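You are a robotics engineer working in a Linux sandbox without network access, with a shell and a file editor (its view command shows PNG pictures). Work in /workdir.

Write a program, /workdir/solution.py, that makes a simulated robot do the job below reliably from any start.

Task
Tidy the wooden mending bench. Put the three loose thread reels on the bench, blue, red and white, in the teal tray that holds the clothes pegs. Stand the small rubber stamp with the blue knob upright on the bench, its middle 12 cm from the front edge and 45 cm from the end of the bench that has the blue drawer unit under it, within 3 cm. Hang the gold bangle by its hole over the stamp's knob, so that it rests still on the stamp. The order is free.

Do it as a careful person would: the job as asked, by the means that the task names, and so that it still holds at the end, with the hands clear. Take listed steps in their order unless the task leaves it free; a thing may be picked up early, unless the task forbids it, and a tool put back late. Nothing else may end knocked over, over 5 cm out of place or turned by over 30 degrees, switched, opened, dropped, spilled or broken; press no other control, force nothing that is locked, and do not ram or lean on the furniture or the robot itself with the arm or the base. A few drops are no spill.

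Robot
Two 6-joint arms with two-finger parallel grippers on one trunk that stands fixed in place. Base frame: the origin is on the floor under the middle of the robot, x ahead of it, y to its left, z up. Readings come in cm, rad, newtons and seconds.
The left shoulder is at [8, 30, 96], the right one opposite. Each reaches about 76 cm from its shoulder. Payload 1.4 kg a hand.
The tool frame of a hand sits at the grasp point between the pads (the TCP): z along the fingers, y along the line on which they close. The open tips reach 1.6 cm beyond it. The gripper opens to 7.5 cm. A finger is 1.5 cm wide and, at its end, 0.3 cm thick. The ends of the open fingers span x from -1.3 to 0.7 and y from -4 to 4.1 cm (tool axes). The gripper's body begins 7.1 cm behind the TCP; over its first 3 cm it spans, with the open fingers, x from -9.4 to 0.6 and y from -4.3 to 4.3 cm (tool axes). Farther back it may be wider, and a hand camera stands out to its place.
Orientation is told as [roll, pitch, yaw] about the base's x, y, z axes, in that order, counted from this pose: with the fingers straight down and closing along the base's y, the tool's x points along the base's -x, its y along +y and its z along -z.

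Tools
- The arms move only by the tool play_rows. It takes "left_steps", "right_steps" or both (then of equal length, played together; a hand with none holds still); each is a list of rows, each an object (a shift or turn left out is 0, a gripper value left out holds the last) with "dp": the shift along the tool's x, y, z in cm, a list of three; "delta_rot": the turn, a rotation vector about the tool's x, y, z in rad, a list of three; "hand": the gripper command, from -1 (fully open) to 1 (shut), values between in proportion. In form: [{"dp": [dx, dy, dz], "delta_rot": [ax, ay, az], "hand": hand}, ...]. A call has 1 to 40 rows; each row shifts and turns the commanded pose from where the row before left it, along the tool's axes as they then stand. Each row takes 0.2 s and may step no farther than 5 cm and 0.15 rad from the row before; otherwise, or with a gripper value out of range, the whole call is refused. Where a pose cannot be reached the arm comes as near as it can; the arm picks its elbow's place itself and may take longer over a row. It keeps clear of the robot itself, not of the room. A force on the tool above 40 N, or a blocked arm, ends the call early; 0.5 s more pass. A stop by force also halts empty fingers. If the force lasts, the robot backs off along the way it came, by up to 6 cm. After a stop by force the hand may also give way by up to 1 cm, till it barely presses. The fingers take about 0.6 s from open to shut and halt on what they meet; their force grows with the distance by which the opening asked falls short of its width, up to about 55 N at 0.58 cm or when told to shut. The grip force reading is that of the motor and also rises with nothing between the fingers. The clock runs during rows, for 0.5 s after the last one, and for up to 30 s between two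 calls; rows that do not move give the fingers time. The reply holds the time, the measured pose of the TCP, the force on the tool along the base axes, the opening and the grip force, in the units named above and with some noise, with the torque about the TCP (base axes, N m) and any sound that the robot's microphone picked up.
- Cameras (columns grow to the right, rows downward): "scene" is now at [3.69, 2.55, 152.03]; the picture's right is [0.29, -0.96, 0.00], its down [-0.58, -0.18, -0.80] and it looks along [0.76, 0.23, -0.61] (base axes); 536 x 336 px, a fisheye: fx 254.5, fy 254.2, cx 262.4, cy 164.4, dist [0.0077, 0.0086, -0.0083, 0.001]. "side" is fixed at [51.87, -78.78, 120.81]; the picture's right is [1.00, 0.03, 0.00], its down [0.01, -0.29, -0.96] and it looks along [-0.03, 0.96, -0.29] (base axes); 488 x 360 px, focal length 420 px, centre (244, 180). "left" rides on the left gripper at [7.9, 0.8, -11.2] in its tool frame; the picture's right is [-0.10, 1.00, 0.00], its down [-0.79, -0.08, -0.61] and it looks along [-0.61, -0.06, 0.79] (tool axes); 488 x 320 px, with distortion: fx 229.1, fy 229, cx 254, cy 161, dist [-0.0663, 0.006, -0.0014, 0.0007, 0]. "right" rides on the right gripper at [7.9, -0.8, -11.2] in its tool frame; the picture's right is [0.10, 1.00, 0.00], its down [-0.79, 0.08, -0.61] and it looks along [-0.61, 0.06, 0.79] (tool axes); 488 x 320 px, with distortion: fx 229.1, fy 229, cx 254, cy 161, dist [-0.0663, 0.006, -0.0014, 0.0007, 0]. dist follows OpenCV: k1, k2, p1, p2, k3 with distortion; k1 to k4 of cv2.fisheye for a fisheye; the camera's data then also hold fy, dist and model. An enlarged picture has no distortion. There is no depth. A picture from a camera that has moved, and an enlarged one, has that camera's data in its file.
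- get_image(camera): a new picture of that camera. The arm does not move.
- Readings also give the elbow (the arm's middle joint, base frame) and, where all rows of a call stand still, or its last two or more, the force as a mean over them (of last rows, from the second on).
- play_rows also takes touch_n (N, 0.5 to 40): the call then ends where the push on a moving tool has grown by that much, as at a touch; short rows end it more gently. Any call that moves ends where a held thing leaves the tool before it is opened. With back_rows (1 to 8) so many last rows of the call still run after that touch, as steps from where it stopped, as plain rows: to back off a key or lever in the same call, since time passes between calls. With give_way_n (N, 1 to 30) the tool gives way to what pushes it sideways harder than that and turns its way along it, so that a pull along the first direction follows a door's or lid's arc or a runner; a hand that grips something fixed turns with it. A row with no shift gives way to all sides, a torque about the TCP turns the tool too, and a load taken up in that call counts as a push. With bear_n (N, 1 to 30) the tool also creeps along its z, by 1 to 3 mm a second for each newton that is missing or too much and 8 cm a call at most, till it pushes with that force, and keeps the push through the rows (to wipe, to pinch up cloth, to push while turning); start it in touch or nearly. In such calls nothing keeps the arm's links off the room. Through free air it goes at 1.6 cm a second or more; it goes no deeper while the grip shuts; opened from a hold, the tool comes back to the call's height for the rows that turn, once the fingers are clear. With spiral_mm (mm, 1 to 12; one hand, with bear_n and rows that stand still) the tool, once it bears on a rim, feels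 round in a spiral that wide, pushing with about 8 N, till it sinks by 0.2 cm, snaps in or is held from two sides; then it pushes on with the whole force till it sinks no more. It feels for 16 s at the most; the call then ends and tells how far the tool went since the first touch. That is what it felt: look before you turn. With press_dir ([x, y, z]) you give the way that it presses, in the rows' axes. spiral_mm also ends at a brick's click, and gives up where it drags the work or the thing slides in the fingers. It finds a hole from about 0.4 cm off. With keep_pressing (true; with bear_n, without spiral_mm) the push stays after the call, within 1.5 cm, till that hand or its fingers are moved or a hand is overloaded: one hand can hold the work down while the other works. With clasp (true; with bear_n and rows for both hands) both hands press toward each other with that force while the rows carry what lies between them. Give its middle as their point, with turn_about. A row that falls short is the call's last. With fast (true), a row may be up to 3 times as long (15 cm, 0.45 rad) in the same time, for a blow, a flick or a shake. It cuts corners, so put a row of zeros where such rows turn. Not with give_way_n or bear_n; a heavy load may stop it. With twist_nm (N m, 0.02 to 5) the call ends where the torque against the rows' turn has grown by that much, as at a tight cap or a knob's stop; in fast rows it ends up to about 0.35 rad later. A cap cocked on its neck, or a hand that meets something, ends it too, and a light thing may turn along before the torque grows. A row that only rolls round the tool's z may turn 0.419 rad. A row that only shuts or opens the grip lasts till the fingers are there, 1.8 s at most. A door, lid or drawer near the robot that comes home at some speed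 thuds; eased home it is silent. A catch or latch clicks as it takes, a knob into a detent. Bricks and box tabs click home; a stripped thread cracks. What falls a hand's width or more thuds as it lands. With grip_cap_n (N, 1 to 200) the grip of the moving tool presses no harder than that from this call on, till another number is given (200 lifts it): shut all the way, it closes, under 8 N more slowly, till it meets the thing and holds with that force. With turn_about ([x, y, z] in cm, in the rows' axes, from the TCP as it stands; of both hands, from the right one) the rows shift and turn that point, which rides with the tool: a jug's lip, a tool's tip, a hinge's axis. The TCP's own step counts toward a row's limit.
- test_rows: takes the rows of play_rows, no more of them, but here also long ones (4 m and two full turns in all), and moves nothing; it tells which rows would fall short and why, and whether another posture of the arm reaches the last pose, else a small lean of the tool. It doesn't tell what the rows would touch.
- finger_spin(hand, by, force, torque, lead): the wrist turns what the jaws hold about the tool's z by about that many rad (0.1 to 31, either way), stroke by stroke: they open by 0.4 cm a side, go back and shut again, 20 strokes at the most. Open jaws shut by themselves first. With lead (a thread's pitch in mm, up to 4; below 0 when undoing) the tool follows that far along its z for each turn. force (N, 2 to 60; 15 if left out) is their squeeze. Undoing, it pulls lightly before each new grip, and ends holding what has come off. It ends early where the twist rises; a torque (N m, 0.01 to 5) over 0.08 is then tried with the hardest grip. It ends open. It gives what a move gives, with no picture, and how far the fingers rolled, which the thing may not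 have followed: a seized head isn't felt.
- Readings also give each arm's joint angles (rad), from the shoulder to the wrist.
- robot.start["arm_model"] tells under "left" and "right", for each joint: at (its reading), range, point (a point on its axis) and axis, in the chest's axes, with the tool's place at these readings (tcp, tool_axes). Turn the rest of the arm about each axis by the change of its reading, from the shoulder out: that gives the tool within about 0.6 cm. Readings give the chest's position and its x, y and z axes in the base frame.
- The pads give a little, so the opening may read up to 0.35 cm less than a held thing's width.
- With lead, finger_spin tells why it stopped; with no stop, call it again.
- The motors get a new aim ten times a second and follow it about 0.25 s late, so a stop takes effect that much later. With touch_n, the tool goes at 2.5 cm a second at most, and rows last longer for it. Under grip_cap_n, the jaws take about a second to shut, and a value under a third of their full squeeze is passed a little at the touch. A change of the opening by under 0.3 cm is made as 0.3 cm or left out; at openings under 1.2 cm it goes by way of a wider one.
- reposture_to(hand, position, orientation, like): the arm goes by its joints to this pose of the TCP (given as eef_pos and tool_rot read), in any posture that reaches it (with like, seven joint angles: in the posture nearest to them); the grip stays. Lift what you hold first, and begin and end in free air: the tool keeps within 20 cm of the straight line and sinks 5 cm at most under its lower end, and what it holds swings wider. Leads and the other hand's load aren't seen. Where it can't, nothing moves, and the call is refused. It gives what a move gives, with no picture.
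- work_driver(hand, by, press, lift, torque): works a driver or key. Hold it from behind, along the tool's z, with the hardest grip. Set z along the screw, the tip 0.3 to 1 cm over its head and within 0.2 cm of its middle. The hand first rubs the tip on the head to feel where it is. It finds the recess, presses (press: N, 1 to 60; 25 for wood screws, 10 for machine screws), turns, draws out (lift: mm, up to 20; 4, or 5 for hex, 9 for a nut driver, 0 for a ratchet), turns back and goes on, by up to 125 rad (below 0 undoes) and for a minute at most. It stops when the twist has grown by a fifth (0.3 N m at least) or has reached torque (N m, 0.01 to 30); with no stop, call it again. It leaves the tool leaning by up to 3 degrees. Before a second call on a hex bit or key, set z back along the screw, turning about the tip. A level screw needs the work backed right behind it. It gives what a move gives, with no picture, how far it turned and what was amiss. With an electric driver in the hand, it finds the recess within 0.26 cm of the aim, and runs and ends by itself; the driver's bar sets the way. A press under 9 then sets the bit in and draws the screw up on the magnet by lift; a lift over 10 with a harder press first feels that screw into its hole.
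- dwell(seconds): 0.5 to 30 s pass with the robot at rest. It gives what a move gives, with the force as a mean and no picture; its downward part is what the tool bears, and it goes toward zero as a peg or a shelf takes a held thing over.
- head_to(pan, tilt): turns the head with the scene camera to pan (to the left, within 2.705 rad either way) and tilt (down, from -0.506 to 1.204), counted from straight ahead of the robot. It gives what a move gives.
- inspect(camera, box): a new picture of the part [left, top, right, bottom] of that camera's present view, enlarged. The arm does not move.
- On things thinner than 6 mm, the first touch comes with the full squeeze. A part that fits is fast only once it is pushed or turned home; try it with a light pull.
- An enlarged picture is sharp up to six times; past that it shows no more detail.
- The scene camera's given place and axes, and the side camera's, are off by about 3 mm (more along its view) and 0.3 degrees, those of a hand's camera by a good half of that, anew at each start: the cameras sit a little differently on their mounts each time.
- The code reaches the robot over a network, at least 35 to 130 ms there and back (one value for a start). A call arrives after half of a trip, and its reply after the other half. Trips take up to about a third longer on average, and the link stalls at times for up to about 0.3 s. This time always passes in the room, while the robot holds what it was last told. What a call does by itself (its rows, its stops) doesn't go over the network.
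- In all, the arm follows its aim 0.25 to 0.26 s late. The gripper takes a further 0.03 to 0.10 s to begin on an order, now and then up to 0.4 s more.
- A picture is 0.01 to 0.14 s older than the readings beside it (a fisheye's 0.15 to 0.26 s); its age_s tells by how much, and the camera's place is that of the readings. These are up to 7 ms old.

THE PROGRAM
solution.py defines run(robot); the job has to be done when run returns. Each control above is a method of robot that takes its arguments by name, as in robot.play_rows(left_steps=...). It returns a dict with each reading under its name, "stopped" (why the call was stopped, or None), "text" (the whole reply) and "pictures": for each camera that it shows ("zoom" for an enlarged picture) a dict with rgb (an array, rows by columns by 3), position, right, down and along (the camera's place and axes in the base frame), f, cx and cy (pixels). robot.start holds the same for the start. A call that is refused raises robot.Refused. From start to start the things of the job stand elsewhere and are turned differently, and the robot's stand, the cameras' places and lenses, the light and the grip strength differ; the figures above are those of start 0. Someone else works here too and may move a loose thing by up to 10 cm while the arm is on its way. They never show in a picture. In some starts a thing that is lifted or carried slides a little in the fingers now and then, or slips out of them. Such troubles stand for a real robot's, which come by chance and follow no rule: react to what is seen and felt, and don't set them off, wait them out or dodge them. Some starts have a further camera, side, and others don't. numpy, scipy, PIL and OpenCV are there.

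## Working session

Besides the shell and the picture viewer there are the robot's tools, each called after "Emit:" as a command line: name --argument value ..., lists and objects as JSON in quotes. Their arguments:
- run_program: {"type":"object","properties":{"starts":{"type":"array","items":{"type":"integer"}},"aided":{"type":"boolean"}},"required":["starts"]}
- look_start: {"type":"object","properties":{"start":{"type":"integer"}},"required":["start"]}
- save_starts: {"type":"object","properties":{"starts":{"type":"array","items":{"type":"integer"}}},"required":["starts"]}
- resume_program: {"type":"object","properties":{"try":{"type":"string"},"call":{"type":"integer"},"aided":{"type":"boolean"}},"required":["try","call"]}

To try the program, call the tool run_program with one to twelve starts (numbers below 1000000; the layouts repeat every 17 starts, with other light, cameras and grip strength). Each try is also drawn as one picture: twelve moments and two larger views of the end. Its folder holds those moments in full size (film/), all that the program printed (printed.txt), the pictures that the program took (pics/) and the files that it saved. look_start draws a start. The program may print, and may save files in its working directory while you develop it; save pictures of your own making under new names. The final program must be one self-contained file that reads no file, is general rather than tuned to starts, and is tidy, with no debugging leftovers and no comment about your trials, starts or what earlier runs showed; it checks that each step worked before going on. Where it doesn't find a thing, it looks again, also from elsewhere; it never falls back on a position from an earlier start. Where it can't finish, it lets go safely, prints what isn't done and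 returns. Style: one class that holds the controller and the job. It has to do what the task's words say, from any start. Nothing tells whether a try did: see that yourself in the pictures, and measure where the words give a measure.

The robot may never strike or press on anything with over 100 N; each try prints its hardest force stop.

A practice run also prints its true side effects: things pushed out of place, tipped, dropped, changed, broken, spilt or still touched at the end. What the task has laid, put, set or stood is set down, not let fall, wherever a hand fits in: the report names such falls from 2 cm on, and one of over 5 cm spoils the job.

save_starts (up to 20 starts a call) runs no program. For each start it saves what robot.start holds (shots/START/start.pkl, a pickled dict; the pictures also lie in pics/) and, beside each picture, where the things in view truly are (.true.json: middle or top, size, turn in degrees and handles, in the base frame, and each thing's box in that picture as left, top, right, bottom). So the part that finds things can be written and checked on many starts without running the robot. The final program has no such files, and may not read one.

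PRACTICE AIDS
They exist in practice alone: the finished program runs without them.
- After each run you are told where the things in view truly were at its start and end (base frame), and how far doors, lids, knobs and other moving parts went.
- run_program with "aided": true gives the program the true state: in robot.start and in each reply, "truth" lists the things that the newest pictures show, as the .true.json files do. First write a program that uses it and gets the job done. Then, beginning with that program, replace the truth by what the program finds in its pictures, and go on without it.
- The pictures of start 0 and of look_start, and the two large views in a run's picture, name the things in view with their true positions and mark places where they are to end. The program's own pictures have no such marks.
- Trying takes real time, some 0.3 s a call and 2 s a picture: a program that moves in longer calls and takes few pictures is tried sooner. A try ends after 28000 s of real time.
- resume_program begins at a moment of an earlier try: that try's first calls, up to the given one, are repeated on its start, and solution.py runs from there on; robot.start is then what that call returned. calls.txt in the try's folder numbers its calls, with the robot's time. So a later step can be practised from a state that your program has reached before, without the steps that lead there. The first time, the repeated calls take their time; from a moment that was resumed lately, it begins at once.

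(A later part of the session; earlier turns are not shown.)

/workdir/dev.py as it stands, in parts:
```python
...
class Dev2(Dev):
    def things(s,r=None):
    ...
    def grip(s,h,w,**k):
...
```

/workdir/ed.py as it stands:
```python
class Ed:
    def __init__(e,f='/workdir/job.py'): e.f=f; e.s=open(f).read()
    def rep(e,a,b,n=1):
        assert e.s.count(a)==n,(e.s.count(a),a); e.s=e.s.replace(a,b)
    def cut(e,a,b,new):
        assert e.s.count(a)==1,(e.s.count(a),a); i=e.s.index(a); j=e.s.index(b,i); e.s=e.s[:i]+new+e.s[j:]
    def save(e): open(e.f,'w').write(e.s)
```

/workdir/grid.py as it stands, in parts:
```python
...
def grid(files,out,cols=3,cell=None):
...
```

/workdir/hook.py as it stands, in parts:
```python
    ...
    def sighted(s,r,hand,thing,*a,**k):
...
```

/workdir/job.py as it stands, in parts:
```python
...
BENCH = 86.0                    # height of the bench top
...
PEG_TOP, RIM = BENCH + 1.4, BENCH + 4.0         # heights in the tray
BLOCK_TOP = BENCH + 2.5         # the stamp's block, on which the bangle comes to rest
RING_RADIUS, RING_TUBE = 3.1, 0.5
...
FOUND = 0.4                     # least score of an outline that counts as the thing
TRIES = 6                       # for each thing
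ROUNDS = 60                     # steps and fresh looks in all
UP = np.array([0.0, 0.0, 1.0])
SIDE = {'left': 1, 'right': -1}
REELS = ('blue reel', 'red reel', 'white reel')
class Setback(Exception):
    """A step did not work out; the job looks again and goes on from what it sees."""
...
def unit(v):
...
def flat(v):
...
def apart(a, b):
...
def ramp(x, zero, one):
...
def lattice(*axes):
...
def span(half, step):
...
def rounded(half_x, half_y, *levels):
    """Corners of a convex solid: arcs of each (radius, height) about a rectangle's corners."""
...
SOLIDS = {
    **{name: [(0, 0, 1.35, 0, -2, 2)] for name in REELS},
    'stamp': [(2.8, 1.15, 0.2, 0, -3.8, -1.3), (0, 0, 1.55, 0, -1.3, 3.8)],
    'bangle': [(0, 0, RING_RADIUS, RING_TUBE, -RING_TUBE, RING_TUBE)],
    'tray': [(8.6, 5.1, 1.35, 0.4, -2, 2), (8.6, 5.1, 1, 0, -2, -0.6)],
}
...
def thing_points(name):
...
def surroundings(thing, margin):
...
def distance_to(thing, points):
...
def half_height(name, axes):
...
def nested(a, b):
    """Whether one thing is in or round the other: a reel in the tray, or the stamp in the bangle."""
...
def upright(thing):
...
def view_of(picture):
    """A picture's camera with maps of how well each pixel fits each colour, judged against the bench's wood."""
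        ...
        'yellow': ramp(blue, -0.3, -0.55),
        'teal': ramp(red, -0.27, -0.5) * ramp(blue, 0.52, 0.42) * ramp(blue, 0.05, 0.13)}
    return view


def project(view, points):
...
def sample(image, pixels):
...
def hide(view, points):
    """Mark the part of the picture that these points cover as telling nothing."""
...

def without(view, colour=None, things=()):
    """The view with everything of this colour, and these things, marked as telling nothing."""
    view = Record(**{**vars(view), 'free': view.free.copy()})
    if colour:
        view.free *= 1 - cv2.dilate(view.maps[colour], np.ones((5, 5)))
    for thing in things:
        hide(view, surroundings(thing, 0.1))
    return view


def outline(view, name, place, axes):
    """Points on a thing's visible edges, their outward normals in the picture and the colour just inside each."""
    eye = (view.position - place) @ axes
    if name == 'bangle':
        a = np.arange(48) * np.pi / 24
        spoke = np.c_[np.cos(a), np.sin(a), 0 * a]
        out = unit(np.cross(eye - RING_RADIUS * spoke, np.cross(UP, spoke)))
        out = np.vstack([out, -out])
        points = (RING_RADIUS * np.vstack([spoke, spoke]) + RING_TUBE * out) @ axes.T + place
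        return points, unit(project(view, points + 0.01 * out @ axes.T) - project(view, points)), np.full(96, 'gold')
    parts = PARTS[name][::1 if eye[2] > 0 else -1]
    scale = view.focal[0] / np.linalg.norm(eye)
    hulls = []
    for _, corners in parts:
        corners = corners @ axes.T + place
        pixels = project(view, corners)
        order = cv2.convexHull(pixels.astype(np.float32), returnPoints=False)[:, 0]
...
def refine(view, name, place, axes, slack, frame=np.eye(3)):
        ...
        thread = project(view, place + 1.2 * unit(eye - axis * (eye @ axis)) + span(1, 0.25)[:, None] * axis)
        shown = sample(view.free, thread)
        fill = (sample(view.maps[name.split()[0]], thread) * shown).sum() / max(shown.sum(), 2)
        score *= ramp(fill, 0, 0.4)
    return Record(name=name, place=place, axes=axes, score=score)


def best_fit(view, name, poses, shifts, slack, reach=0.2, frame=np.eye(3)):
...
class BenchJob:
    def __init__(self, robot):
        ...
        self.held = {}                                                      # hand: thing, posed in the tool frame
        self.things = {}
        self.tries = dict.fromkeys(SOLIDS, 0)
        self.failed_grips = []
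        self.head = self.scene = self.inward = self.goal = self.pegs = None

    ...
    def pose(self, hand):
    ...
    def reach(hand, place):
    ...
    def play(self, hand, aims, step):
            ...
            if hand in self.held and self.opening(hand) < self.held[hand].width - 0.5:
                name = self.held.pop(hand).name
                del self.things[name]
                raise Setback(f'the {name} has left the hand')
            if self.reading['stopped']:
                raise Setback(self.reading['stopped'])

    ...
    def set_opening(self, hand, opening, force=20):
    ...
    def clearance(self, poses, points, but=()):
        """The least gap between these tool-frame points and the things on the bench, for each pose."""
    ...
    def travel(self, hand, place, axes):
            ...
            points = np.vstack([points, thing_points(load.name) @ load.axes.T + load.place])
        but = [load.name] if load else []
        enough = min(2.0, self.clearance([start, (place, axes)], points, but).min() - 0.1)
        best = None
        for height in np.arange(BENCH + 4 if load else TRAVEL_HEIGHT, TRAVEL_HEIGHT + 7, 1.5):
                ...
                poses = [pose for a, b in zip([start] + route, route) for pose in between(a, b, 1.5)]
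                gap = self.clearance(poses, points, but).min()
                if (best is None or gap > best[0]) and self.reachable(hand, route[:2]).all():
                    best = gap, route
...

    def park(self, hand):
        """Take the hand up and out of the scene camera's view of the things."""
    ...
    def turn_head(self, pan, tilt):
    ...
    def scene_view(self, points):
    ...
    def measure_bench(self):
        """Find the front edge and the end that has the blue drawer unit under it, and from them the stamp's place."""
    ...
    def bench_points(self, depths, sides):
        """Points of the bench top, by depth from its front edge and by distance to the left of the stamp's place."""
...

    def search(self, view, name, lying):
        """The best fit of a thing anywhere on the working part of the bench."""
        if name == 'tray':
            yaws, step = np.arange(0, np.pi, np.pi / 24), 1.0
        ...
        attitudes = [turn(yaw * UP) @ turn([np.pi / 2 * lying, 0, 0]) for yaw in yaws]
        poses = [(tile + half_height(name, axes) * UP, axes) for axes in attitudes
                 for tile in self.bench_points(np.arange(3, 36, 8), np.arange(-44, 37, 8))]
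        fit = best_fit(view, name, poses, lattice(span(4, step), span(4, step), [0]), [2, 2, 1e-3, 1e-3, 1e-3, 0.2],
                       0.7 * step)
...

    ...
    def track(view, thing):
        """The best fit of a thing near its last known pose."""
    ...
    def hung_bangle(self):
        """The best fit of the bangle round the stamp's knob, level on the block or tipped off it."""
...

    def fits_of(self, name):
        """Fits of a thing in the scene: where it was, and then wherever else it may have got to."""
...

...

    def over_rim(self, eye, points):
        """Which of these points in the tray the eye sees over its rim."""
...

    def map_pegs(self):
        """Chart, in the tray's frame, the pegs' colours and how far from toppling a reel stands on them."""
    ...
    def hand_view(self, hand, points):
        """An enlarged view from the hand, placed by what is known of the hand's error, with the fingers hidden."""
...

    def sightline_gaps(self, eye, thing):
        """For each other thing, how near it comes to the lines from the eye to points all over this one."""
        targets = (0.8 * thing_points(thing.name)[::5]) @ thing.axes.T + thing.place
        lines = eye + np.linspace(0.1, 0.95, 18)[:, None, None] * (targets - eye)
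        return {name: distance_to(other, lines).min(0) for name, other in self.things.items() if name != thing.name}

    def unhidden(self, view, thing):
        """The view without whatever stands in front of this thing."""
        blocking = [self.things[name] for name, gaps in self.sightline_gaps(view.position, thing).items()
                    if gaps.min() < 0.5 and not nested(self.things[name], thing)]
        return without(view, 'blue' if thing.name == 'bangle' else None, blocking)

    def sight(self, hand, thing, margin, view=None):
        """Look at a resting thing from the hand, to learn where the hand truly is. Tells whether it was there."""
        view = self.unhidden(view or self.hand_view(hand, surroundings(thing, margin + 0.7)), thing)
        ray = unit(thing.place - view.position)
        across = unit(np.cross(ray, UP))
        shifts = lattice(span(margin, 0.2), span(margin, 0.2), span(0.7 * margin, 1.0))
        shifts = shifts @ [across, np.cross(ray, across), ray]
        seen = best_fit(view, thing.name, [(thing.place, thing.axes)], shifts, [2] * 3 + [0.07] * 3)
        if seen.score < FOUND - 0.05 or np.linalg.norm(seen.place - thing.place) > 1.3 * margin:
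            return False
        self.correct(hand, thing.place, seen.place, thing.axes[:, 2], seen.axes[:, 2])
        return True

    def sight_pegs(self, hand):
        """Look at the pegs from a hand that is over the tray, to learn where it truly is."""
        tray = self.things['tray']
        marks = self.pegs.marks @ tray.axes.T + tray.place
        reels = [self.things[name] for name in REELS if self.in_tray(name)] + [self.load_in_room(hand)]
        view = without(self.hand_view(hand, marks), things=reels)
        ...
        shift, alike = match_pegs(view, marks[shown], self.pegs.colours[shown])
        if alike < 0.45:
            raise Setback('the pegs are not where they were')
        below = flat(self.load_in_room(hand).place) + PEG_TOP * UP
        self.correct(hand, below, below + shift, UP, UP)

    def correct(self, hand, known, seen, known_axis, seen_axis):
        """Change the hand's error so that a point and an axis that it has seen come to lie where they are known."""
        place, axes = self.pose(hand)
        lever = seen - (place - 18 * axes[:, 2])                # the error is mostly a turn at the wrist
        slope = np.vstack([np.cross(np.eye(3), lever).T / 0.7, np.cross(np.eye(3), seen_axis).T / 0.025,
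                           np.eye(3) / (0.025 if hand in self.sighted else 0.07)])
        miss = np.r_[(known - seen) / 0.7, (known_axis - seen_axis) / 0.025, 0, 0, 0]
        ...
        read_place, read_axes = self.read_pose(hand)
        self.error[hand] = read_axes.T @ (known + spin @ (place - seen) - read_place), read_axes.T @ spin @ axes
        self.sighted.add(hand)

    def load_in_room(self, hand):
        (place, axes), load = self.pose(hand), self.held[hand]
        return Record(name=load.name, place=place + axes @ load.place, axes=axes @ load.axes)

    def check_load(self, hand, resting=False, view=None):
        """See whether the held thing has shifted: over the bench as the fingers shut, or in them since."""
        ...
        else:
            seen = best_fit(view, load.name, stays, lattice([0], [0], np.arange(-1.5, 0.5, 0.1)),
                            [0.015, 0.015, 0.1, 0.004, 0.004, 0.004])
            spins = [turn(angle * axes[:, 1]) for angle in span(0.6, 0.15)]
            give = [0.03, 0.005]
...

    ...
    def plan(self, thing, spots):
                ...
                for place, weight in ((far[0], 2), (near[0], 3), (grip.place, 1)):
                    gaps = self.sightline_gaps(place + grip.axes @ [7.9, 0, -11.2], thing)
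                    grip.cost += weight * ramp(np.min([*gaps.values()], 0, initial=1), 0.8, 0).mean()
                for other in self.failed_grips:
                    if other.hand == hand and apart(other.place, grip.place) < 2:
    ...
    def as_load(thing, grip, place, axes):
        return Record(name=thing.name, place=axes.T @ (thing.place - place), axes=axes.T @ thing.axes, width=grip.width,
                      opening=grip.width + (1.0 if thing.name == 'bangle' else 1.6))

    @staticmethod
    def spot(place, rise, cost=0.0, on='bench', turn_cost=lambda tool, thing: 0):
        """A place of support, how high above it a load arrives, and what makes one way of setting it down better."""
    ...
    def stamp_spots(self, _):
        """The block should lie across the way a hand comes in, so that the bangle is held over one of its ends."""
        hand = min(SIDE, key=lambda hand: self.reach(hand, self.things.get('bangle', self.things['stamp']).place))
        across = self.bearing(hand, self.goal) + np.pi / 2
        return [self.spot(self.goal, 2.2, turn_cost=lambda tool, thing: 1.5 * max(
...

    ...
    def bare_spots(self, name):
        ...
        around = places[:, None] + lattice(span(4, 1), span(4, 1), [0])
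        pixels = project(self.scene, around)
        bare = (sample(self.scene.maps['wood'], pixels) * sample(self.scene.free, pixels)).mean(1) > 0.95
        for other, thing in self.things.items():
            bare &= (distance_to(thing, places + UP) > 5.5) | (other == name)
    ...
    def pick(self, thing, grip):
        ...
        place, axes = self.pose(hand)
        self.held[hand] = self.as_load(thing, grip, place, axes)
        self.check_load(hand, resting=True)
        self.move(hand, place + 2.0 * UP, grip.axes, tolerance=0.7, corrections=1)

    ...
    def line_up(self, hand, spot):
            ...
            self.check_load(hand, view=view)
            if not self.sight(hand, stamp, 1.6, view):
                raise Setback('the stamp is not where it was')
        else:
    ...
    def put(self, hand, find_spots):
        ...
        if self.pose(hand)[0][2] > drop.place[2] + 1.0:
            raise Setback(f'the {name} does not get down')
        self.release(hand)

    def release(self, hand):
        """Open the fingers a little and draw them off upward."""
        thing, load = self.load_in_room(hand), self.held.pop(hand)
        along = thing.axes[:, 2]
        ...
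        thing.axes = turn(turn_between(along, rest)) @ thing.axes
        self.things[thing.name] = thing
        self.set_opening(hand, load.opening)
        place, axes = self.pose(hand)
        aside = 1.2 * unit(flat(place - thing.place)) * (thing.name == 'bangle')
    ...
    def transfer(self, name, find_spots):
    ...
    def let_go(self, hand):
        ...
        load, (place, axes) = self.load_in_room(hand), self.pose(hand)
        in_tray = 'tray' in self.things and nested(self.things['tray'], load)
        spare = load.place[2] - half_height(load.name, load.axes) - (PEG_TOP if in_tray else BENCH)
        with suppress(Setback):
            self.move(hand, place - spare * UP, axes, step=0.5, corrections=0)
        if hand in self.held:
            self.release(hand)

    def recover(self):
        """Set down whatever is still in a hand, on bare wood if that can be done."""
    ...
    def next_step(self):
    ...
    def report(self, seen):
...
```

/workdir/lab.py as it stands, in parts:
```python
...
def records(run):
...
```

```bash
cd /workdir && cat > e2.py <<'EOF'
from ed import Ed
e=Ed()
e.rep("TRIES = 6  ","MOST_ERROR = 3.8                # a hand is never farther than this from where it is read\nTRIES = 6  ")
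# masks
e.cut("def without(view, colour=None, things=()):","def outline(view",'''def without(view, colour=None, things=()):
    """The view with everything of this colour, and these things, marked as telling nothing."""
    view = Record(**{**vars(view), 'free': view.free.copy()})
    if colour:
        view.free *= 1 - cv2.dilate(view.maps[colour], np.ones((5, 5)))
    for thing in things:
        if thing.name == 'bangle':
            tube = [(RING_RADIUS + RING_TUBE * np.cos(a), RING_TUBE * np.sin(a)) for a in np.arange(6) * np.pi / 3]
            ring = rounded(0, 0, *tube).reshape(6, -1, 3) @ thing.axes.T + thing.place
            for k in range(ring.shape[1]):
                hide(view, ring[:, [k - 1, k]].reshape(-1, 3))
        else:
            hide(view, surroundings(thing, 0.1))
    return view


def hide_near_walls(view, tray):
    eye = (view.position - tray.place) @ tray.axes
    for axis, inner in enumerate((9.6, 6.1)):
        if abs(eye[axis]) > inner:
            wall = lattice([-10.4, 10.4], [-6.9, 6.9], [-2, 1.8])
            wall[:, axis] = np.sign(eye[axis]) * np.maximum(wall[:, axis], inner)
            hide(view, wall @ tray.axes.T + tray.place)


''')
e.rep("""        'teal': ramp(red, -0.27, -0.5) * ramp(blue, 0.52, 0.42) * ramp(blue, 0.05, 0.13)}
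""","""        'teal': ramp(red, -0.27, -0.5) * ramp(blue, 0.52, 0.42) * ramp(blue, 0.05, 0.13)}
    view.maps['grey'] = view.maps['dark'] * (1 - view.maps['blue']) * (1 - view.maps['red'])
""")
e.rep("""        shown = sample(view.free, thread)
        fill = (sample(view.maps[name.split()[0]], thread) * shown).sum() / max(shown.sum(), 2)
        score *= ramp(fill, 0, 0.4)
""","""        shown, colours = sample(view.free, thread), ('white', 'grey') if name == 'white reel' else name.split()[:1]
        fill = sum(sample(view.maps[colour], thread) for colour in colours)
        score *= ramp((fill * shown).sum() / max(shown.sum(), 2), 0, 0.4)
""")
e.rep("""        self.things = {}
""","""        self.things = {}                                                    # name: thing that is not in a hand
        self.first_seen = {}                                                # name: its place then, and that view
""")
e.rep("self.head = self.scene = self.inward","self.head = self.scene = self.overview = self.inward")
e.rep("""                name = self.held.pop(hand).name
                del self.things[name]
                raise Setback(f'the {name} has left the hand')
""","""                raise Setback(f'the {self.held.pop(hand).name} has left the hand')
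""")
e.rep("""        but = [load.name] if load else []
        enough = min(2.0, self.clearance([start, (place, axes)], points, but).min() - 0.1)
""","""        enough = min(2.0, self.clearance([start, (place, axes)], points).min() - 0.1)
""")
e.rep("gap = self.clearance(poses, points, but).min()\n                if (best","gap = self.clearance(poses, points).min()\n                if (best")
e.rep('''    def search(self, view, name, lying):
        """The best fit of a thing anywhere on the working part of the bench."""
''','''    def search(self, view, name, lying, tiles):
        """The best fit of a thing within 4 cm of any of these points of the bench."""
''')
e.rep("""        poses = [(tile + half_height(name, axes) * UP, axes) for axes in attitudes
                 for tile in self.bench_points(np.arange(3, 36, 8), np.arange(-44, 37, 8))]
""","""        poses = [(tile + half_height(name, axes) * UP, axes) for axes in attitudes for tile in tiles]
""")
e.cut("    def fits_of(self, name):","    def over_rim(self",'''    def lookalike(self, fit):
        """Whether a fit is only something alike, such as lay there already while the thing was elsewhere."""
        if fit.name not in self.first_seen:
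            return not upright(fit) and fit.score < FOUND + 0.12
        place, view = self.first_seen[fit.name]
        return fit.name != 'tray' and apart(place, fit.place) > 3 and self.track(view, fit).score > 0.7 * fit.score

    def fits_of(self, name, thorough):
        """Fits of a thing in the scene: where it was, and then near there or, if thorough, anywhere."""
        known, stamp = self.things.get(name), self.things.get('stamp')
        may_hang = name == 'bangle' and stamp is not None and upright(stamp)
        hung = may_hang and known and nested(known, stamp)
        if known:
            view = self.unhidden(self.scene, known)
            yield self.hung_bangle() if hung else self.track(view, known)
            shown = sample(view.free, project(view, outline(view, name, known.place, known.axes)[0])).mean()
            if shown < (0.3 if thorough else 0.6):
                return
        tiles = (self.bench_points(np.arange(3, 36, 8), np.arange(-44, 37, 8)) if thorough else
                 flat(known.place) + lattice(span(8, 8), span(8, 8), [BENCH]))
        others = [thing for other, thing in self.things.items() if other not in (name, 'tray')]
        view = without(self.scene, things=others)
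        for lying in (False, True) if thorough and name in (*REELS, 'stamp') else (False,):
            for _ in range(3):
                fit = self.search(view, name, lying, tiles)
                if fit.score < FOUND or not self.lookalike(fit):
                    yield fit
                    break
                view = without(view, things=[fit])
        if thorough and may_hang and not hung:
            yield self.hung_bangle()

    def survey(self, thorough=False):
        """Update what the scene camera shows of the things; returns the names of those that it has found."""
        self.scene = self.scene_view(self.bench_points([-2, 34], [-48, 36]))
        found = set()
        for name in ('tray', 'stamp', 'bangle', *REELS):
            known = self.things.get(name)
            fit = (thorough or known) and next((f for f in self.fits_of(name, thorough) if f.score >= FOUND), None)
            if fit:
                found.add(name)
                self.first_seen.setdefault(name, (fit.place, self.scene))
                if thorough or apart(fit.place, known.place) > 0.6 or fit.score > known.score - 0.03:
                    self.things[name] = fit
        return found

    def survey_fully(self):
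        """Survey with the arms out of the way, from several head poses if something is missing."""
        for hand in SIDE:
            self.park(hand)
        found = set()
        for pan, tilt in ((0, 0.9), (0.3, 0.75), (-0.3, 1.0), (0, 0.9)):
            self.turn_head(pan, tilt)
            try:
                if self.goal is None:
                    self.measure_bench()
            except Setback as setback:
                print(f'Setback: {setback}.')
                continue
            found |= self.survey(thorough=True)
            self.overview = self.scene
            if len(found) == len(SOLIDS):
                break
        if 'tray' in found and (self.pegs is None or apart(self.pegs.tray_place, self.things['tray'].place) > 1):
            self.map_pegs()
        return found

''')
e.cut("    def sightline_gaps(self, eye, thing):","    def sight_pegs(self",'''    def sightline_gaps(self, eye, thing):
        """Each other thing, with how near it comes to the lines from the eye to points all over this one."""
        targets = (0.8 * thing_points(thing.name)[::5]) @ thing.axes.T + thing.place
        lines = eye + np.linspace(0.1, 0.95, 18)[:, None, None] * (targets - eye)
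        others = [*self.things.values(), *map(self.load_in_room, self.held)]
        return [(other, distance_to(other, lines).min(0)) for other in others if other.name != thing.name]

    def unhidden(self, view, thing):
        """The view without whatever stands in front of this thing."""
        blocking = [other for other, gaps in self.sightline_gaps(view.position, thing)
                    if gaps.min() < 0.5 and (other.name == 'bangle' or not nested(other, thing))]
        view = without(view, 'blue' if thing.name == 'bangle' else None, blocking)
        if thing.name in REELS and 'tray' in self.things and nested(self.things['tray'], thing):
            hide_near_walls(view, self.things['tray'])
        return view

    def sight(self, hand, thing, margin, view=None):
        """Look at a resting thing from the hand, to learn where the hand truly is. Tells whether it was there."""
        view = self.unhidden(view or self.hand_view(hand, surroundings(thing, margin + 0.7)), thing)
        ray = unit(thing.place - view.position)
        across = unit(np.cross(ray, UP))
        shifts = lattice(span(margin, 0.2), span(margin, 0.2), span(0.7 * margin, 1.0))
        shifts = shifts @ [across, np.cross(ray, across), ray]
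        seen = best_fit(view, thing.name, [(thing.place, thing.axes)], shifts, [2] * 3 + [0.07] * 3)
        off = np.linalg.norm(seen.place - thing.place)
        if seen.score < FOUND - 0.1 + 0.04 * off or off > 1.3 * margin:
            return False
        return self.correct(hand, thing.place, seen.place, thing.axes[:, 2], seen.axes[:, 2])

''')
e.rep("""        if alike < 0.45:
            raise Setback('the pegs are not where they were')
        below = flat(self.load_in_room(hand).place) + PEG_TOP * UP
        self.correct(hand, below, below + shift, UP, UP)
""","""        below = flat(self.load_in_room(hand).place) + PEG_TOP * UP
        if alike < 0.45 or not self.correct(hand, below, below + shift, UP, UP):
            raise Setback('the pegs are not where they were')
""")
e.rep('''        """Change the hand's error so that a point and an axis that it has seen come to lie where they are known."""
''','''        """Change the hand's error so that a point and an axis that it has seen come to lie where they are known.

        Tells whether such an error is credible.
        """
''')
e.rep("""        self.error[hand] = read_axes.T @ (known + spin @ (place - seen) - read_place), read_axes.T @ spin @ axes
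        self.sighted.add(hand)
""","""        shift = read_axes.T @ (known + spin @ (place - seen) - read_place)
        if np.linalg.norm(shift) > MOST_ERROR:
            return False
        self.error[hand] = shift, read_axes.T @ spin @ axes
        self.sighted.add(hand)
        return True
""")
e.rep("return Record(name=load.name, place=place + axes @ load.place, axes=axes @ load.axes)","return Record(name=load.name, place=place + axes @ load.place, axes=axes @ load.axes, score=0)")
e.rep("""            seen = best_fit(view, load.name, stays, lattice([0], [0], np.arange(-1.5, 0.5, 0.1)),
                            [0.015, 0.015, 0.1, 0.004, 0.004, 0.004])
""","""            doubt, self.held[hand].doubt = self.held[hand].doubt, 0.015
            seen = best_fit(view, load.name, stays, lattice([0], [0], np.arange(-1.5, 0.5, 0.1)),
                            [doubt, doubt, max(doubt, 0.1), 0.004, 0.004, 0.004])
""")
e.rep("""        return Record(name=thing.name, place=axes.T @ (thing.place - place), axes=axes.T @ thing.axes, width=grip.width,
                      opening=grip.width + (1.0 if thing.name == 'bangle' else 1.6))
""","""        ring = thing.name == 'bangle'               # its shadow on the bench blurs its outline till it is lifted
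        return Record(name=thing.name, place=axes.T @ (thing.place - place), axes=axes.T @ thing.axes, width=grip.width,
                      opening=grip.width + (1.0 if ring else 1.6), doubt=0.5 if ring else 0.015)
""")
e.rep("""                    gaps = self.sightline_gaps(place + grip.axes @ [7.9, 0, -11.2], thing)
                    grip.cost += weight * ramp(np.min([*gaps.values()], 0, initial=1), 0.8, 0).mean()
""","""                    gaps = [gaps for _, gaps in self.sightline_gaps(place + grip.axes @ [7.9, 0, -11.2], thing)]
                    grip.cost += weight * ramp(np.min(gaps, 0, initial=1), 0.8, 0).mean()
""")
e.rep("""        hand = min(SIDE, key=lambda hand: self.reach(hand, self.things.get('bangle', self.things['stamp']).place))
""","""        bangle = self.things['bangle'].place if 'bangle' in self.things else self.goal
        hand = min(SIDE, key=lambda hand: self.reach(hand, bangle))
""")
e.rep("""        pixels = project(self.scene, around)
        bare = (sample(self.scene.maps['wood'], pixels) * sample(self.scene.free, pixels)).mean(1) > 0.95
""","""        pixels = project(self.overview, around)
        bare = (sample(self.overview.maps['wood'], pixels) * sample(self.overview.free, pixels)).mean(1) > 0.95
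""")
e.rep("""        self.held[hand] = self.as_load(thing, grip, place, axes)
""","""        self.held[hand] = self.as_load(thing, grip, place, axes)
        del self.things[thing.name]
""")
e.rep("""            if not self.sight(hand, stamp, 1.6, view):
                raise""","""            if not self.sight(hand, stamp, 1.6, view) and not nested(stamp, self.load_in_room(hand)):
                raise""")
e.rep("""            raise Setback(f'the {name} does not get down')
        self.release(hand)

    def release(self, hand):
        \"\"\"Open the fingers a little and draw them off upward.\"\"\"
""","""            raise Setback(f'the {name} does not get down')
        self.release(hand, drop.spot.place[2])

    def release(self, hand, support):
        \"\"\"Leave the load on a support of this height: open the fingers a little and draw them off upward.\"\"\"
""")
e.rep("""        self.things[thing.name] = thing
        self.set_opening(hand, load.opening)
""","""        thing.place[2] = support + half_height(thing.name, thing.axes)
        self.things[thing.name] = thing
        self.set_opening(hand, load.opening)
""")
e.rep("""        in_tray = 'tray' in self.things and nested(self.things['tray'], load)
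        spare = load.place[2] - half_height(load.name, load.axes) - (PEG_TOP if in_tray else BENCH)
""","""        under = {name for name, thing in self.things.items() if nested(thing, load)}
        support = PEG_TOP if 'tray' in under else BLOCK_TOP if 'stamp' in under else BENCH
        spare = load.place[2] - half_height(load.name, load.axes) - support
""")
e.rep("""        if hand in self.held:
            self.release(hand)
""","""        if hand in self.held:
            self.release(hand, support)
""")
e.save()
EOF
python3 e2.py && awk 'length>120{print FILENAME": "FNR}' job.py; grep -n "nested(" job.py
```

```text
171:def nested(a, b):
665:        hung = may_hang and known and nested(known, stamp)
779:                    if gaps.min() < 0.5 and (other.name == 'bangle' or not nested(other, thing))]
781:        if thing.name in REELS and 'tray' in self.things and nested(self.things['tray'], thing):
1060:            if not self.sight(hand, stamp, 1.6, view) and not nested(stamp, self.load_in_room(hand)):
1120:        under = {name for name, thing in self.things.items() if nested(thing, load)}
1141:        return {'tray', name} <= self.things.keys() and nested(self.things['tray'], self.things[name])
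1149:        return bool(bangle and stamp and upright(stamp) and nested(bangle, stamp) and bangle.place[2] > BLOCK_TOP)
1158:            if bangle and (apart(bangle.place, self.goal) < 8 or nested(bangle, self.things['stamp'])):
```

```bash
cd /workdir && cat > e3.py <<'EOF'
from ed import Ed
e=Ed()
e.rep("[:2] < [9, 5.6]).all())","[:2] < [10.2, 6.8]).all())")
e.cut("""        if spot.on == 'stamp':
            stamp = self.things['stamp']""","""        else:
            self.check_load(hand)""",'''        if spot.on == 'stamp':
            stamp, bangle = self.things['stamp'], self.load_in_room(hand)
            view = self.hand_view(hand, np.vstack([surroundings(bangle, 1.5), surroundings(stamp, 1.5)]))
            self.check_load(hand, view=view)
            threaded = bangle.place[2] < stamp.place[2] + 2
            if not self.sight(hand, stamp, 1.6, view) and not threaded:
                raise Setback('the stamp is not where it was')
''')
e.cut("    def run(self):","        for hand in list(self.held):\n            with suppress",'''    def run(self):
        """Look, do the most pressing step, and look again to see whether it has worked."""
        seen = ()
        for _ in range(ROUNDS):
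            try:
                self.recover()
                seen = self.survey_fully()
                step = self.next_step()
                if step is None:
                    break
                self.tries[step[0]] += 1
                self.transfer(*step)
            except (Setback, self.robot.Refused) as setback:
                print(f'Setback: {setback}.')
            seen = ()
''')
e.rep("self.report(seen or ())","self.report(seen)")
e.rep("ROUNDS = 60                     # steps and fresh looks in all","ROUNDS = 40                     # steps in all")
e.rep("""        self.reading = self.robot.head_to(pan=pan, tilt=tilt)
        self.reading = self.robot.dwell(seconds=0.5)
        self.head = view_of(self.robot.get_image(camera='scene')['pictures']['scene'])
""","""        if self.head is None or self.head.gaze != (pan, tilt):
            self.head = None
            self.robot.head_to(pan=pan, tilt=tilt)
            self.reading = self.robot.dwell(seconds=0.5)
            self.head = view_of(self.robot.get_image(camera='scene')['pictures']['scene'])
            self.head.gaze = pan, tilt
""")
e.rep("""            self.head = None
""","")
e.save()
EOF
python3 e3.py && cat > u2.py <<'EOF'
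# offline: redo every recorded sighting, load check and survey with the present code
from lab import *
import sys,time
for run in RUNS[int(sys.argv[1])::2]:
    first={}; low=[]; 
    for J,rec in records(run):
        for h,l in J.held.items(): J.things.pop(l.name,None); l.doubt=.015
        for t in J.things.values(): t.score=getattr(t,'score',0)
        if rec['kind']=='sight':
            hand,thing,m=rec['args'][:3]; sc=[]; bf=job.best_fit
            def spy(*a,**k): t=bf(*a,**k); sc.append(t.score); return t
            job.best_fit=spy; ok=J.sight(hand,thing,m); job.best_fit=bf
            d=np.linalg.norm(J.error[hand][0]-rec['after']['error'][hand][0])
            if ok!=rec['result'] or d>.25 or (ok and sc[0]<.45): print(run,rec['n'],'sight',thing.name,ok,'was',rec['result'],'%.2f d=%.2f'%(sc[0],d))
        elif rec['kind']=='survey':
            c=rec['calls']; n=rec['n']
            J.head=view_of([x for x in c[:n] if x[0]=='get_image'][-1][2]['pictures']['scene'])
            if 'inspect'!=c[n-1][0]: continue
            full=all(apart(J.pose(h)[0],np.array([25,44*SIDE[h],0]))<6 for h in SIDE)
            if 'white reel' in J.things and J.things['white reel'].place[1]<-40: J.things['white reel']=Record(name='white reel',place=J.first_seen['white reel'][0]+[0,12,0],axes=np.eye(3),score=.6)
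            if J.things.get('bangle') and 'stamp' in J.things and nested(J.things['bangle'],J.things['stamp']):
                Z=[c[n-1][2]['pictures']['zoom'],c[n][2]['pictures']['zoom']]; J.robot.inspect=lambda **k:{'pictures':{'zoom':Z.pop(0) if len(Z)>1 else Z[0]}}
            t0=time.time(); f=J.survey(full); J.robot.__dict__.pop('inspect',None)
            ch=[(k,J.things[k].place,round(float(J.things[k].score),2),upright(J.things[k])) for k in f if k not in rec['after']['things'] or apart(J.things[k].place,rec['after']['things'][k].place)>.7]
            if ch or (full and len(f)<6): print(run,n,'survey',full,'missing',set(SOLIDS)-f,ch,'%.1fs'%(time.time()-t0))
            if full: low.append(min((round(float(J.things[k].score),2),k) for k in f))
    print(run,'lowest',min(low),flush=True)
EOF
export OMP_NUM_THREADS=1 OPENBLAS_NUM_THREADS=1; time (python3 u2.py 0 > o0.txt 2>&1 & python3 u2.py 1 > o1.txt 2>&1; wait); cat o0.txt o1.txt | cut -c1-200
```

```text
012_start22 lowest (0.47, 'bangle')
012_start24 152 survey True missing {'blue reel'} [] 1.8s
012_start24 157 survey True missing {'blue reel'} [] 2.0s
012_start24 162 survey True missing {'bangle', 'blue reel'} [] 2.3s
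012_start24 167 survey True missing {'blue reel'} [] 1.9s
012_start24 lowest (0.41, 'bangle')
012_start26 lowest (0.5, 'stamp')
012_start29 lowest (0.51, 'bangle')
012_start31 lowest (0.5, 'bangle')
012_start34 lowest (0.53, 'bangle')
012_start23 154 survey True missing {'red reel'} [] 4.1s
012_start23 lowest (0.44, 'bangle')
012_start25 169 sight bangle True was True 0.44 d=0.00
012_start25 171 sight bangle True was True 0.37 d=0.00
012_start25 180 sight stamp True was True 0.43 d=0.06
012_start25 184 sight stamp True was False 0.40 d=0.14
012_start25 197 survey True missing set() [('white reel', array([ 44.16, -17.12,  88.  ]), 0.7, np.True_)] 0.4s
012_start25 206 survey True missing set() [('white reel', array([ 44.15, -17.12,  88.  ]), 0.69, np.True_)] 0.3s
012_start25 215 survey True missing set() [('white reel', array([ 44.16, -17.12,  88.  ]), 0.7, np.True_)] 0.4s
012_start25 224 survey True missing set() [('white reel', array([ 44.14, -17.12,  88.  ]), 0.69, np.True_)] 0.3s
012_start25 228 sight white reel False was True 0.35 d=3.78
012_start25 230 sight white reel False was True 0.37 d=0.65
012_start25 239 survey True missing set() [('white reel', array([ 44.15, -17.12,  88.  ]), 0.69, np.True_)] 0.4s
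012_start25 269 survey True missing set() [('white reel', array([ 44.14, -17.13,  88.  ]), 0.69, np.True_)] 0.6s
012_start25 lowest (0.41, 'bangle')
012_start27 107 survey False missing {'bangle', 'stamp'} [('white reel', array([ 42.66, -17.98,  88.  ]), 0.4, np.True_)] 0.2s
012_start27 lowest (0.45, 'stamp')
012_start30 lowest (0.46, 'bangle')
012_start32 149 survey True missing {'blue reel'} [] 1.8s
012_start32 154 survey True missing {'blue reel'} [] 1.9s
012_start32 159 survey True missing {'blue reel'} [] 1.9s
012_start32 164 survey True missing {'blue reel'} [] 1.8s
012_start32 lowest (0.49, 'stamp')
012_start35 22 survey False missing {'red reel'} [('white reel', array([39.1 , -0.78, 88.  ]), 0.56, np.True_)] 0.2s
012_start35 37 survey False missing set() [('white reel', array([39.09, -0.78, 88.  ]), 0.56, np.True_)] 0.2s
012_start35 43 survey True missing set() [('white reel', array([39.09, -0.78, 88.  ]), 0.56, np.True_)] 0.3s
012_start35 46 survey False missing set() [('white reel', array([39.09, -0.78, 88.  ]), 0.56, np.True_)] 0.2s
012_start35 52 survey True missing set() [('white reel', array([39.09, -0.78, 88.  ]), 0.56, np.True_)] 0.3s
012_start35 55 survey False missing set() [('white reel', array([39.09, -0.78, 88.  ]), 0.56, np.True_)] 0.2s
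012_start35 61 survey True missing set() [('white reel', array([39.09, -0.78, 88.  ]), 0.56, np.True_)] 0.3s
012_start35 64 survey False missing set() [('white reel', array([39.09, -0.78, 88.  ]), 0.56, np.True_)] 0.2s
012_start35 70 survey True missing set() [('white reel', array([39.09, -0.78, 88.  ]), 0.56, np.True_)] 0.3s
012_start35 73 survey False missing set() [('white reel', array([39.09, -0.78, 88.  ]), 0.56, np.True_)] 0.2s
012_start35 79 survey True missing set() [('white reel', array([39.09, -0.78, 88.  ]), 0.56, np.True_)] 0.3s
012_start35 82 survey False missing set() [('white reel', array([39.09, -0.78, 88.  ]), 0.57, np.True_)] 0.2s
012_start35 88 survey True missing set() [('white reel', array([39.09, -0.78, 88.  ]), 0.56, np.True_)] 0.3s
012_start35 91 survey False missing {'blue reel', 'tray', 'red reel'} [('white reel', array([39.09, -0.78, 88.  ]), 0.57, np.True_)] 0.2s
012_start35 102 survey False missing {'blue reel', 'red reel'} [('white reel', array([39.09, -0.78, 88.  ]), 0.57, np.True_)] 0.2s
012_start35 120 survey False missing set() [('white reel', array([39.09, -0.78, 88.  ]), 0.56, np.True_)] 0.2s
012_start35 144 survey False missing set() [('white reel', array([39.09, -0.78, 88.  ]), 0.63, np.True_)] 0.2s
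012_start35 156 survey False missing {'bangle'} [('white reel', array([39.09, -0.77, 88.  ]), 0.64, np.True_)] 0.2s
012_start35 173 survey True missing set() [('white reel', array([39.09, -0.79, 88.  ]), 0.63, np.True_)] 0.6s
012_start35 lowest (0.44, 'stamp')
real	0m56.610s
user	1m37.807s
sys	0m1.516s
```

```bash
cd /workdir && cat > u3.py <<'EOF'
from lab import *
out=[]
for run,n,name in (('012_start24',152,'blue reel'),('012_start32',149,'blue reel'),('012_start23',154,'red reel'),('012_start27',152,'blue reel')):
    for J,rec in records(run):
        if rec['kind']=='survey' and rec['n']==n:
            c=rec['calls']; J.head=view_of([x for x in c[:n] if x[0]=='get_image'][-1][2]['pictures']['scene'])
            J.scene=J.scene_view(J.bench_points([-2,34],[-48,36])); t=J.things[name]
            v=J.unhidden(J.scene,t); f=J.track(v,t); f2=J.track(J.scene,t); print(run,t.place,f.place,f.score,f2.place,f2.score)
            out.append(draw(J,v,f,'%.2f'%f.score,330,4))
grid(out,'v/a.png',4)
EOF
python3 u3.py
```

```text
012_start24 [ 45.92 -16.16  89.13] [ 44.56 -16.27  89.13] 0.0 [ 44.51 -16.25  89.13] 0.0017755859335285814
012_start32 [ 46.13 -16.14  89.14] [ 44.86 -15.76  89.14] 0.0 [ 44.78 -15.75  89.14] 0.002106784039809474
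012_start23 [ 48.64 -21.28  87.34] [ 48.7  -21.49  87.34] 0.3968416313504579 [ 48.64 -21.5   87.34] 0.40414971663199023
012_start27 [ 48.43 -24.89  89.19] [ 48.43 -24.9   89.19] 0.609342030445304 [ 48.43 -24.9   89.19] 0.609342030445304
```

View /workdir/v/a.png

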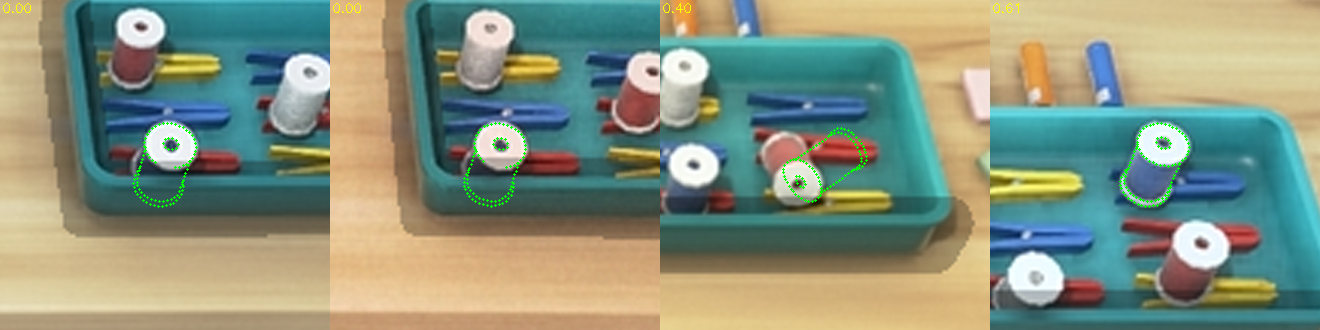

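```bash
cd /workdir && ls runs/012_start24 runs/012_start24/film | head -30 | tr '\n' ' '; python3 - <<'EOF'
import glob,re,numpy as np
np.set_printoptions(precision=2,suppress=True,linewidth=200)
T={22:((50,-22),[(50.0,-24.4),(49.6,-15.9),(46.0,-26.6)]),23:((50,-17),[(53.3,-13.4),(48.1,-19.3),(46.2,-13.1)]),24:((50,-22),[(49.6,-24.5),(53.0,-15.7),(45.4,-16.2)]),
25:((45,-22),[(43.4,-17.0),(48.8,-24.2),(41.4,-24.7)]),26:((50,-22),[(46.5,-27.3),(49.9,-24.7),(53.4,-16.2)]),27:((45,-22),[(40.4,-16.4),(41.8,-25.0),(48.2,-24.4)]),
29:((50,-27),[(53.4,-21.0),(53.7,-29.3),(46.2,-29.2)]),30:((50,-27),[(53.4,-21.0),(49.8,-29.4),(46.4,-21.2)]),31:((50,-22),[(46.9,-24.3),(53.2,-23.8),(53.0,-16.2)]),
32:((50,-22),[(52.9,-16.2),(49.9,-24.8),(45.4,-15.7)]),34:((50,-22),[(46.4,-16.0),(49.9,-24.4),(53.5,-15.8)]),35:((45,-27),[(41.3,-29.6),(41.0,-21.3)])}
V=lambda l:[np.array(x.split(),float) for x in re.findall(r'\[([^\]]*)\]',l)]
rows=[]
for k,(tr,ends) in T.items():
    E=np.array(ends)-tr; tray=spot=None
    for l in open(f'runs/012_start{k}/log.txt'):
        if l.startswith('  survey') and 'tray[' in l: tray=V(l)[0]
        if l.startswith('   drop'): spot,want=V(l)[:2]
        if l.startswith('   open#') and spot is not None and abs(spot[2]-87.4)<.01:
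            s=(spot-tray)[:2]; e=E[np.linalg.norm(E-s,axis=1).argmin()]; rows.append((round(s[0]/3.5),k,s,e,V(l)[0]-want)); spot=None
for r in sorted(rows,key=lambda r:r[:2]): print(r[1],'planned',r[2],'off line %.2f'%(r[2][0]-(.1+3.5*r[0])),'true',r[3],'true-planned',r[3]-r[2],'miss',r[4])
EOF
```

```text
runs/012_start24: calls.pkl calls.txt film film.png fits.pkl log.txt pics printed.txt solution.py  runs/012_start24/film: 00_0s.png 01_20s.png 02_37s.png 03_54s.png 04_73s.png 05_90s.png 06_112s.png 07_135s.png 08_162s.png 09_191s.png 10_213s.png 11_223s.png 22 planned [-3.73 -4.21] off line -0.33 true [-4.  -4.6] true-planned [-0.27 -0.39] miss [-0.08  0.02 -0.27]
23 planned [-3.72  3.77] off line -0.32 true [-3.8  3.9] true-planned [-0.08  0.13] miss [ 0.06  0.04 -0.37]
24 planned [-3.75  6.21] off line -0.35 true [-4.6  5.8] true-planned [-0.85 -0.41] miss [-0.2  -0.07 -0.35]
25 planned [-3.77  6.29] off line -0.37 true [-1.6  5. ] true-planned [ 2.17 -1.29] miss [ 0.03  0.01 -0.01]
25 planned [-3.69 -2.35] off line -0.29 true [-3.6 -2.7] true-planned [ 0.09 -0.35] miss [-0.04 -0.02 -0.3 ]
26 planned [-3.61 -5.05] off line -0.21 true [-3.5 -5.3] true-planned [ 0.11 -0.25] miss [ 0.    0.15 -0.25]
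27 planned [-3.68 -2.37] off line -0.28 true [-3.2 -3. ] true-planned [ 0.48 -0.63] miss [ 0.12 -0.01 -0.05]
27 planned [-3.81  6.27] off line -0.41 true [-4.6  5.6] true-planned [-0.79 -0.67] miss [ 0.11  0.02 -0.31]
29 planned [-3.73 -1.99] off line -0.33 true [-3.8 -2.2] true-planned [-0.07 -0.21] miss [ 0.04 -0.03 -0.31]
30 planned [-3.76  6.29] off line -0.36 true [-3.6  5.8] true-planned [ 0.16 -0.49] miss [ 0.03 -0.08 -0.31]
31 planned [-3.74 -2.1 ] off line -0.34 true [-3.1 -2.3] true-planned [ 0.64 -0.2 ] miss [-0.44 -0.1  -0.48]
32 planned [-3.82  6.26] off line -0.42 true [-4.6  6.3] true-planned [-0.78  0.04] miss [-0.17 -0.1  -0.26]
34 planned [-3.7   6.23] off line -0.30 true [-3.6  6. ] true-planned [ 0.1  -0.23] miss [-0.01  0.03 -0.49]
35 planned [-3.74 -2.26] off line -0.34 true [-3.7 -2.6] true-planned [ 0.04 -0.34] miss [ 0.13 -0.26 -0.32]
35 planned [-3.97  6.16] off line -0.57 true [-4.   5.7] true-planned [-0.03 -0.46] miss [-0.07  0.07 -0.08]
22 planned [-0.14 -2.1 ] off line -0.24 true [ 0.  -2.4] true-planned [ 0.14 -0.3 ] miss [ 0.03  0.07 -0.05]
22 planned [-0.33  6.3 ] off line -0.43 true [-0.4  6.1] true-planned [-0.07 -0.2 ] miss [-0.05  0.   -0.2 ]
23 planned [-0.14 -2.25] off line -0.24 true [-1.9 -2.3] true-planned [-1.76 -0.05] miss [ 0.1   0.13 -0.04]
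24 planned [-0.26 -2.25] off line -0.36 true [-0.4 -2.5] true-planned [-0.14 -0.25] miss [-0.09  0.01 -0.23]
26 planned [-0.24 -2.4 ] off line -0.34 true [-0.1 -2.7] true-planned [ 0.14 -0.3 ] miss [ 0.01  0.01 -0.24]
30 planned [-0.29 -2.1 ] off line -0.39 true [-0.2 -2.4] true-planned [ 0.09 -0.3 ] miss [ 0.01  0.05 -0.08]
32 planned [-0.29 -2.4 ] off line -0.39 true [-0.1 -2.8] true-planned [ 0.19 -0.4 ] miss [ 0.   -0.08 -0.28]
34 planned [-0.15 -2.1 ] off line -0.25 true [-0.1 -2.4] true-planned [ 0.05 -0.3 ] miss [ 0.11  0.06 -0.2 ]
23 planned [3.11 3.79] off line -0.49 true [3.3 3.6] true-planned [ 0.19 -0.19] miss [ 0.05 -0.03  0.18]
24 planned [3.06 6.42] off line -0.54 true [3.  6.3] true-planned [-0.06 -0.12] miss [-0.03  0.01 -0.3 ]
25 planned [ 3.22 -1.98] off line -0.38 true [ 3.8 -2.2] true-planned [ 0.58 -0.22] miss [ 0.06  0.07 -0.33]
26 planned [3.1 6.4] off line -0.50 true [3.4 5.8] true-planned [ 0.3 -0.6] miss [-0.07 -0.03 -0.74]
27 planned [ 3.31 -2.08] off line -0.29 true [ 3.2 -2.4] true-planned [-0.11 -0.32] miss [-0.05 -0.09 -0.24]
29 planned [ 3.24 -2.12] off line -0.36 true [ 3.7 -2.3] true-planned [ 0.46 -0.18] miss [ 0.11  0.02 -0.03]
29 planned [2.84 6.44] off line -0.76 true [3.4 6. ] true-planned [ 0.56 -0.44] miss [ 0.06 -0.03 -0.11]
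30 planned [3.26 6.32] off line -0.34 true [3.4 6. ] true-planned [ 0.14 -0.32] miss [-0.12 -0.05 -0.57]
31 planned [ 3.31 -1.93] off line -0.29 true [ 3.2 -1.8] true-planned [-0.11  0.13] miss [-0.07  0.   -0.15]
31 planned [3.29 6.3 ] off line -0.31 true [3.  5.8] true-planned [-0.29 -0.5 ] miss [-0.09 -0.04 -0.23]
32 planned [2.97 6.39] off line -0.63 true [2.9 5.8] true-planned [-0.07 -0.59] miss [-0.08 -0.05 -0.35]
34 planned [3.13 6.39] off line -0.47 true [3.5 6.2] true-planned [ 0.37 -0.19] miss [ 0.03  0.11 -0.07]
```

```bash
cd /workdir && cat > e4.py <<'EOF'
from ed import Ed
e=Ed()
e.rep("top, side = level + PEG_TOP * UP, level + (PEG_TOP - 0.8) * UP","top, side = level + (PEG_TOP - 0.35) * UP, level + (PEG_TOP - 1.15) * UP")
e.rep("""        level = max(level, key=lambda fit: fit.score)
        return level if level.score > 0.85 * tipped.score else tipped
""","""        level = max(level, key=lambda fit: fit.score)
        fit = level if level.score > 0.85 * tipped.score else tipped
        fit.score *= 1.3                            # it stands out less from the dark block than from the wood
        return fit
""")
e.save()
EOF
python3 e4.py && cat > u4.py <<'EOF'
from lab import *
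A=[]
for run in RUNS:
    for J,rec in records(run):
        c=rec['calls']; n=rec['n']; J.head=view_of([x for x in c[:n] if x[0]=='get_image'][-1][2]['pictures']['scene'])
        J.things=rec['after']['things']; J.robot.next=c[n][2]['pictures']['zoom']; J.map_pegs(); tray=J.things['tray']
        P=flat(J.pegs.spots@tray.axes.T); m=J.pegs.margins.copy(); S=[]
        for _ in range(6): k=m.argmax(); S.append((round(P[k][0]/3.5),P[k][1]>2,P[k][0]-.1-3.5*round(P[k][0]/3.5),P[k][1],m[k])); m[apart(P,P[k])<3]=-9
        print(run,' | '.join('%d %+.2f %.1f %.2f'%(s[0],*s[2:]) for s in sorted(S))); A+=S; break
A=np.array(A,float)
for r in(-1,0,1): print(r,A[A[:,0]==r,2].mean().round(2),A[A[:,0]==r,2].std().round(2))
EOF
python3 u4.py
```

```text
012_start22 -1 -0.04 -2.1 0.59 | -1 -0.07 6.3 0.57 | 0 -0.09 -2.4 0.61 | 0 -0.12 6.3 0.57 | 1 +0.01 -2.4 0.58 | 1 -0.02 6.3 0.59
012_start23 -1 -0.06 -2.4 0.59 | -1 -0.03 6.3 0.58 | 0 -0.11 -2.4 0.61 | 0 -0.08 6.3 0.55 | 1 -0.01 -2.3 0.57 | 1 -0.13 6.3 0.60
012_start24 -1 -0.03 -2.3 0.57 | -1 -0.10 6.3 0.59 | 0 -0.08 -2.4 0.59 | 0 -0.15 6.3 0.56 | 1 -0.13 -2.4 0.59 | 1 -0.20 6.3 0.61
012_start25 -1 -0.18 -2.4 0.67 | -1 -0.37 3.3 0.58 | -1 -0.24 6.3 0.69 | 0 -0.09 -2.1 0.58 | 1 -0.14 -2.2 0.58 | 1 -0.19 6.3 0.58
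012_start26 -1 -0.04 -2.4 0.54 | -1 -0.07 6.3 0.58 | 0 -0.09 -2.4 0.58 | 0 -0.12 6.3 0.56 | 1 -0.14 -2.4 0.59 | 1 -0.17 6.3 0.60
012_start27 -1 -0.32 -4.2 0.65 | -1 -0.37 3.3 0.56 | -1 -0.24 6.3 0.68 | 0 -0.09 -2.2 0.63 | 1 -0.14 -2.4 0.59 | 1 -0.04 6.3 0.60
012_start29 -1 -0.04 -2.3 0.55 | -1 -0.08 6.3 0.54 | 0 -0.09 -2.4 0.58 | 0 -0.28 6.3 0.56 | 1 -0.14 -2.4 0.58 | 1 -0.18 6.3 0.59
012_start30 -1 -0.03 -2.3 0.55 | -1 -0.09 6.3 0.57 | 0 -0.08 -2.4 0.60 | 0 -0.14 6.3 0.55 | 1 +0.02 -2.2 0.58 | 1 -0.04 6.3 0.57
012_start31 -1 -0.05 -2.3 0.57 | -1 -0.06 6.3 0.56 | 0 -0.10 -2.5 0.60 | 0 -0.11 6.3 0.56 | 1 +0.00 -2.2 0.58 | 1 -0.01 6.3 0.62
012_start32 -1 -0.06 -2.2 0.54 | -1 -0.02 6.3 0.54 | 0 -0.11 -2.4 0.59 | 0 -0.07 6.3 0.55 | 1 -0.16 -2.3 0.59 | 1 -0.12 6.3 0.60
012_start34 -1 -0.05 -2.3 0.58 | -1 -0.05 6.3 0.59 | 0 -0.10 -2.4 0.61 | 0 -0.10 6.3 0.56 | 1 +0.00 -2.2 0.57 | 1 -0.00 6.3 0.59
012_start35 -1 -0.05 -2.2 0.63 | -1 -0.19 6.2 0.68 | 0 -0.10 -2.4 0.59 | 0 -0.09 6.3 0.54 | 1 -0.15 -2.3 0.58 | 1 -0.14 6.3 0.59
-1 -0.11 0.11
0 -0.11 0.04
1 -0.09 0.07
```

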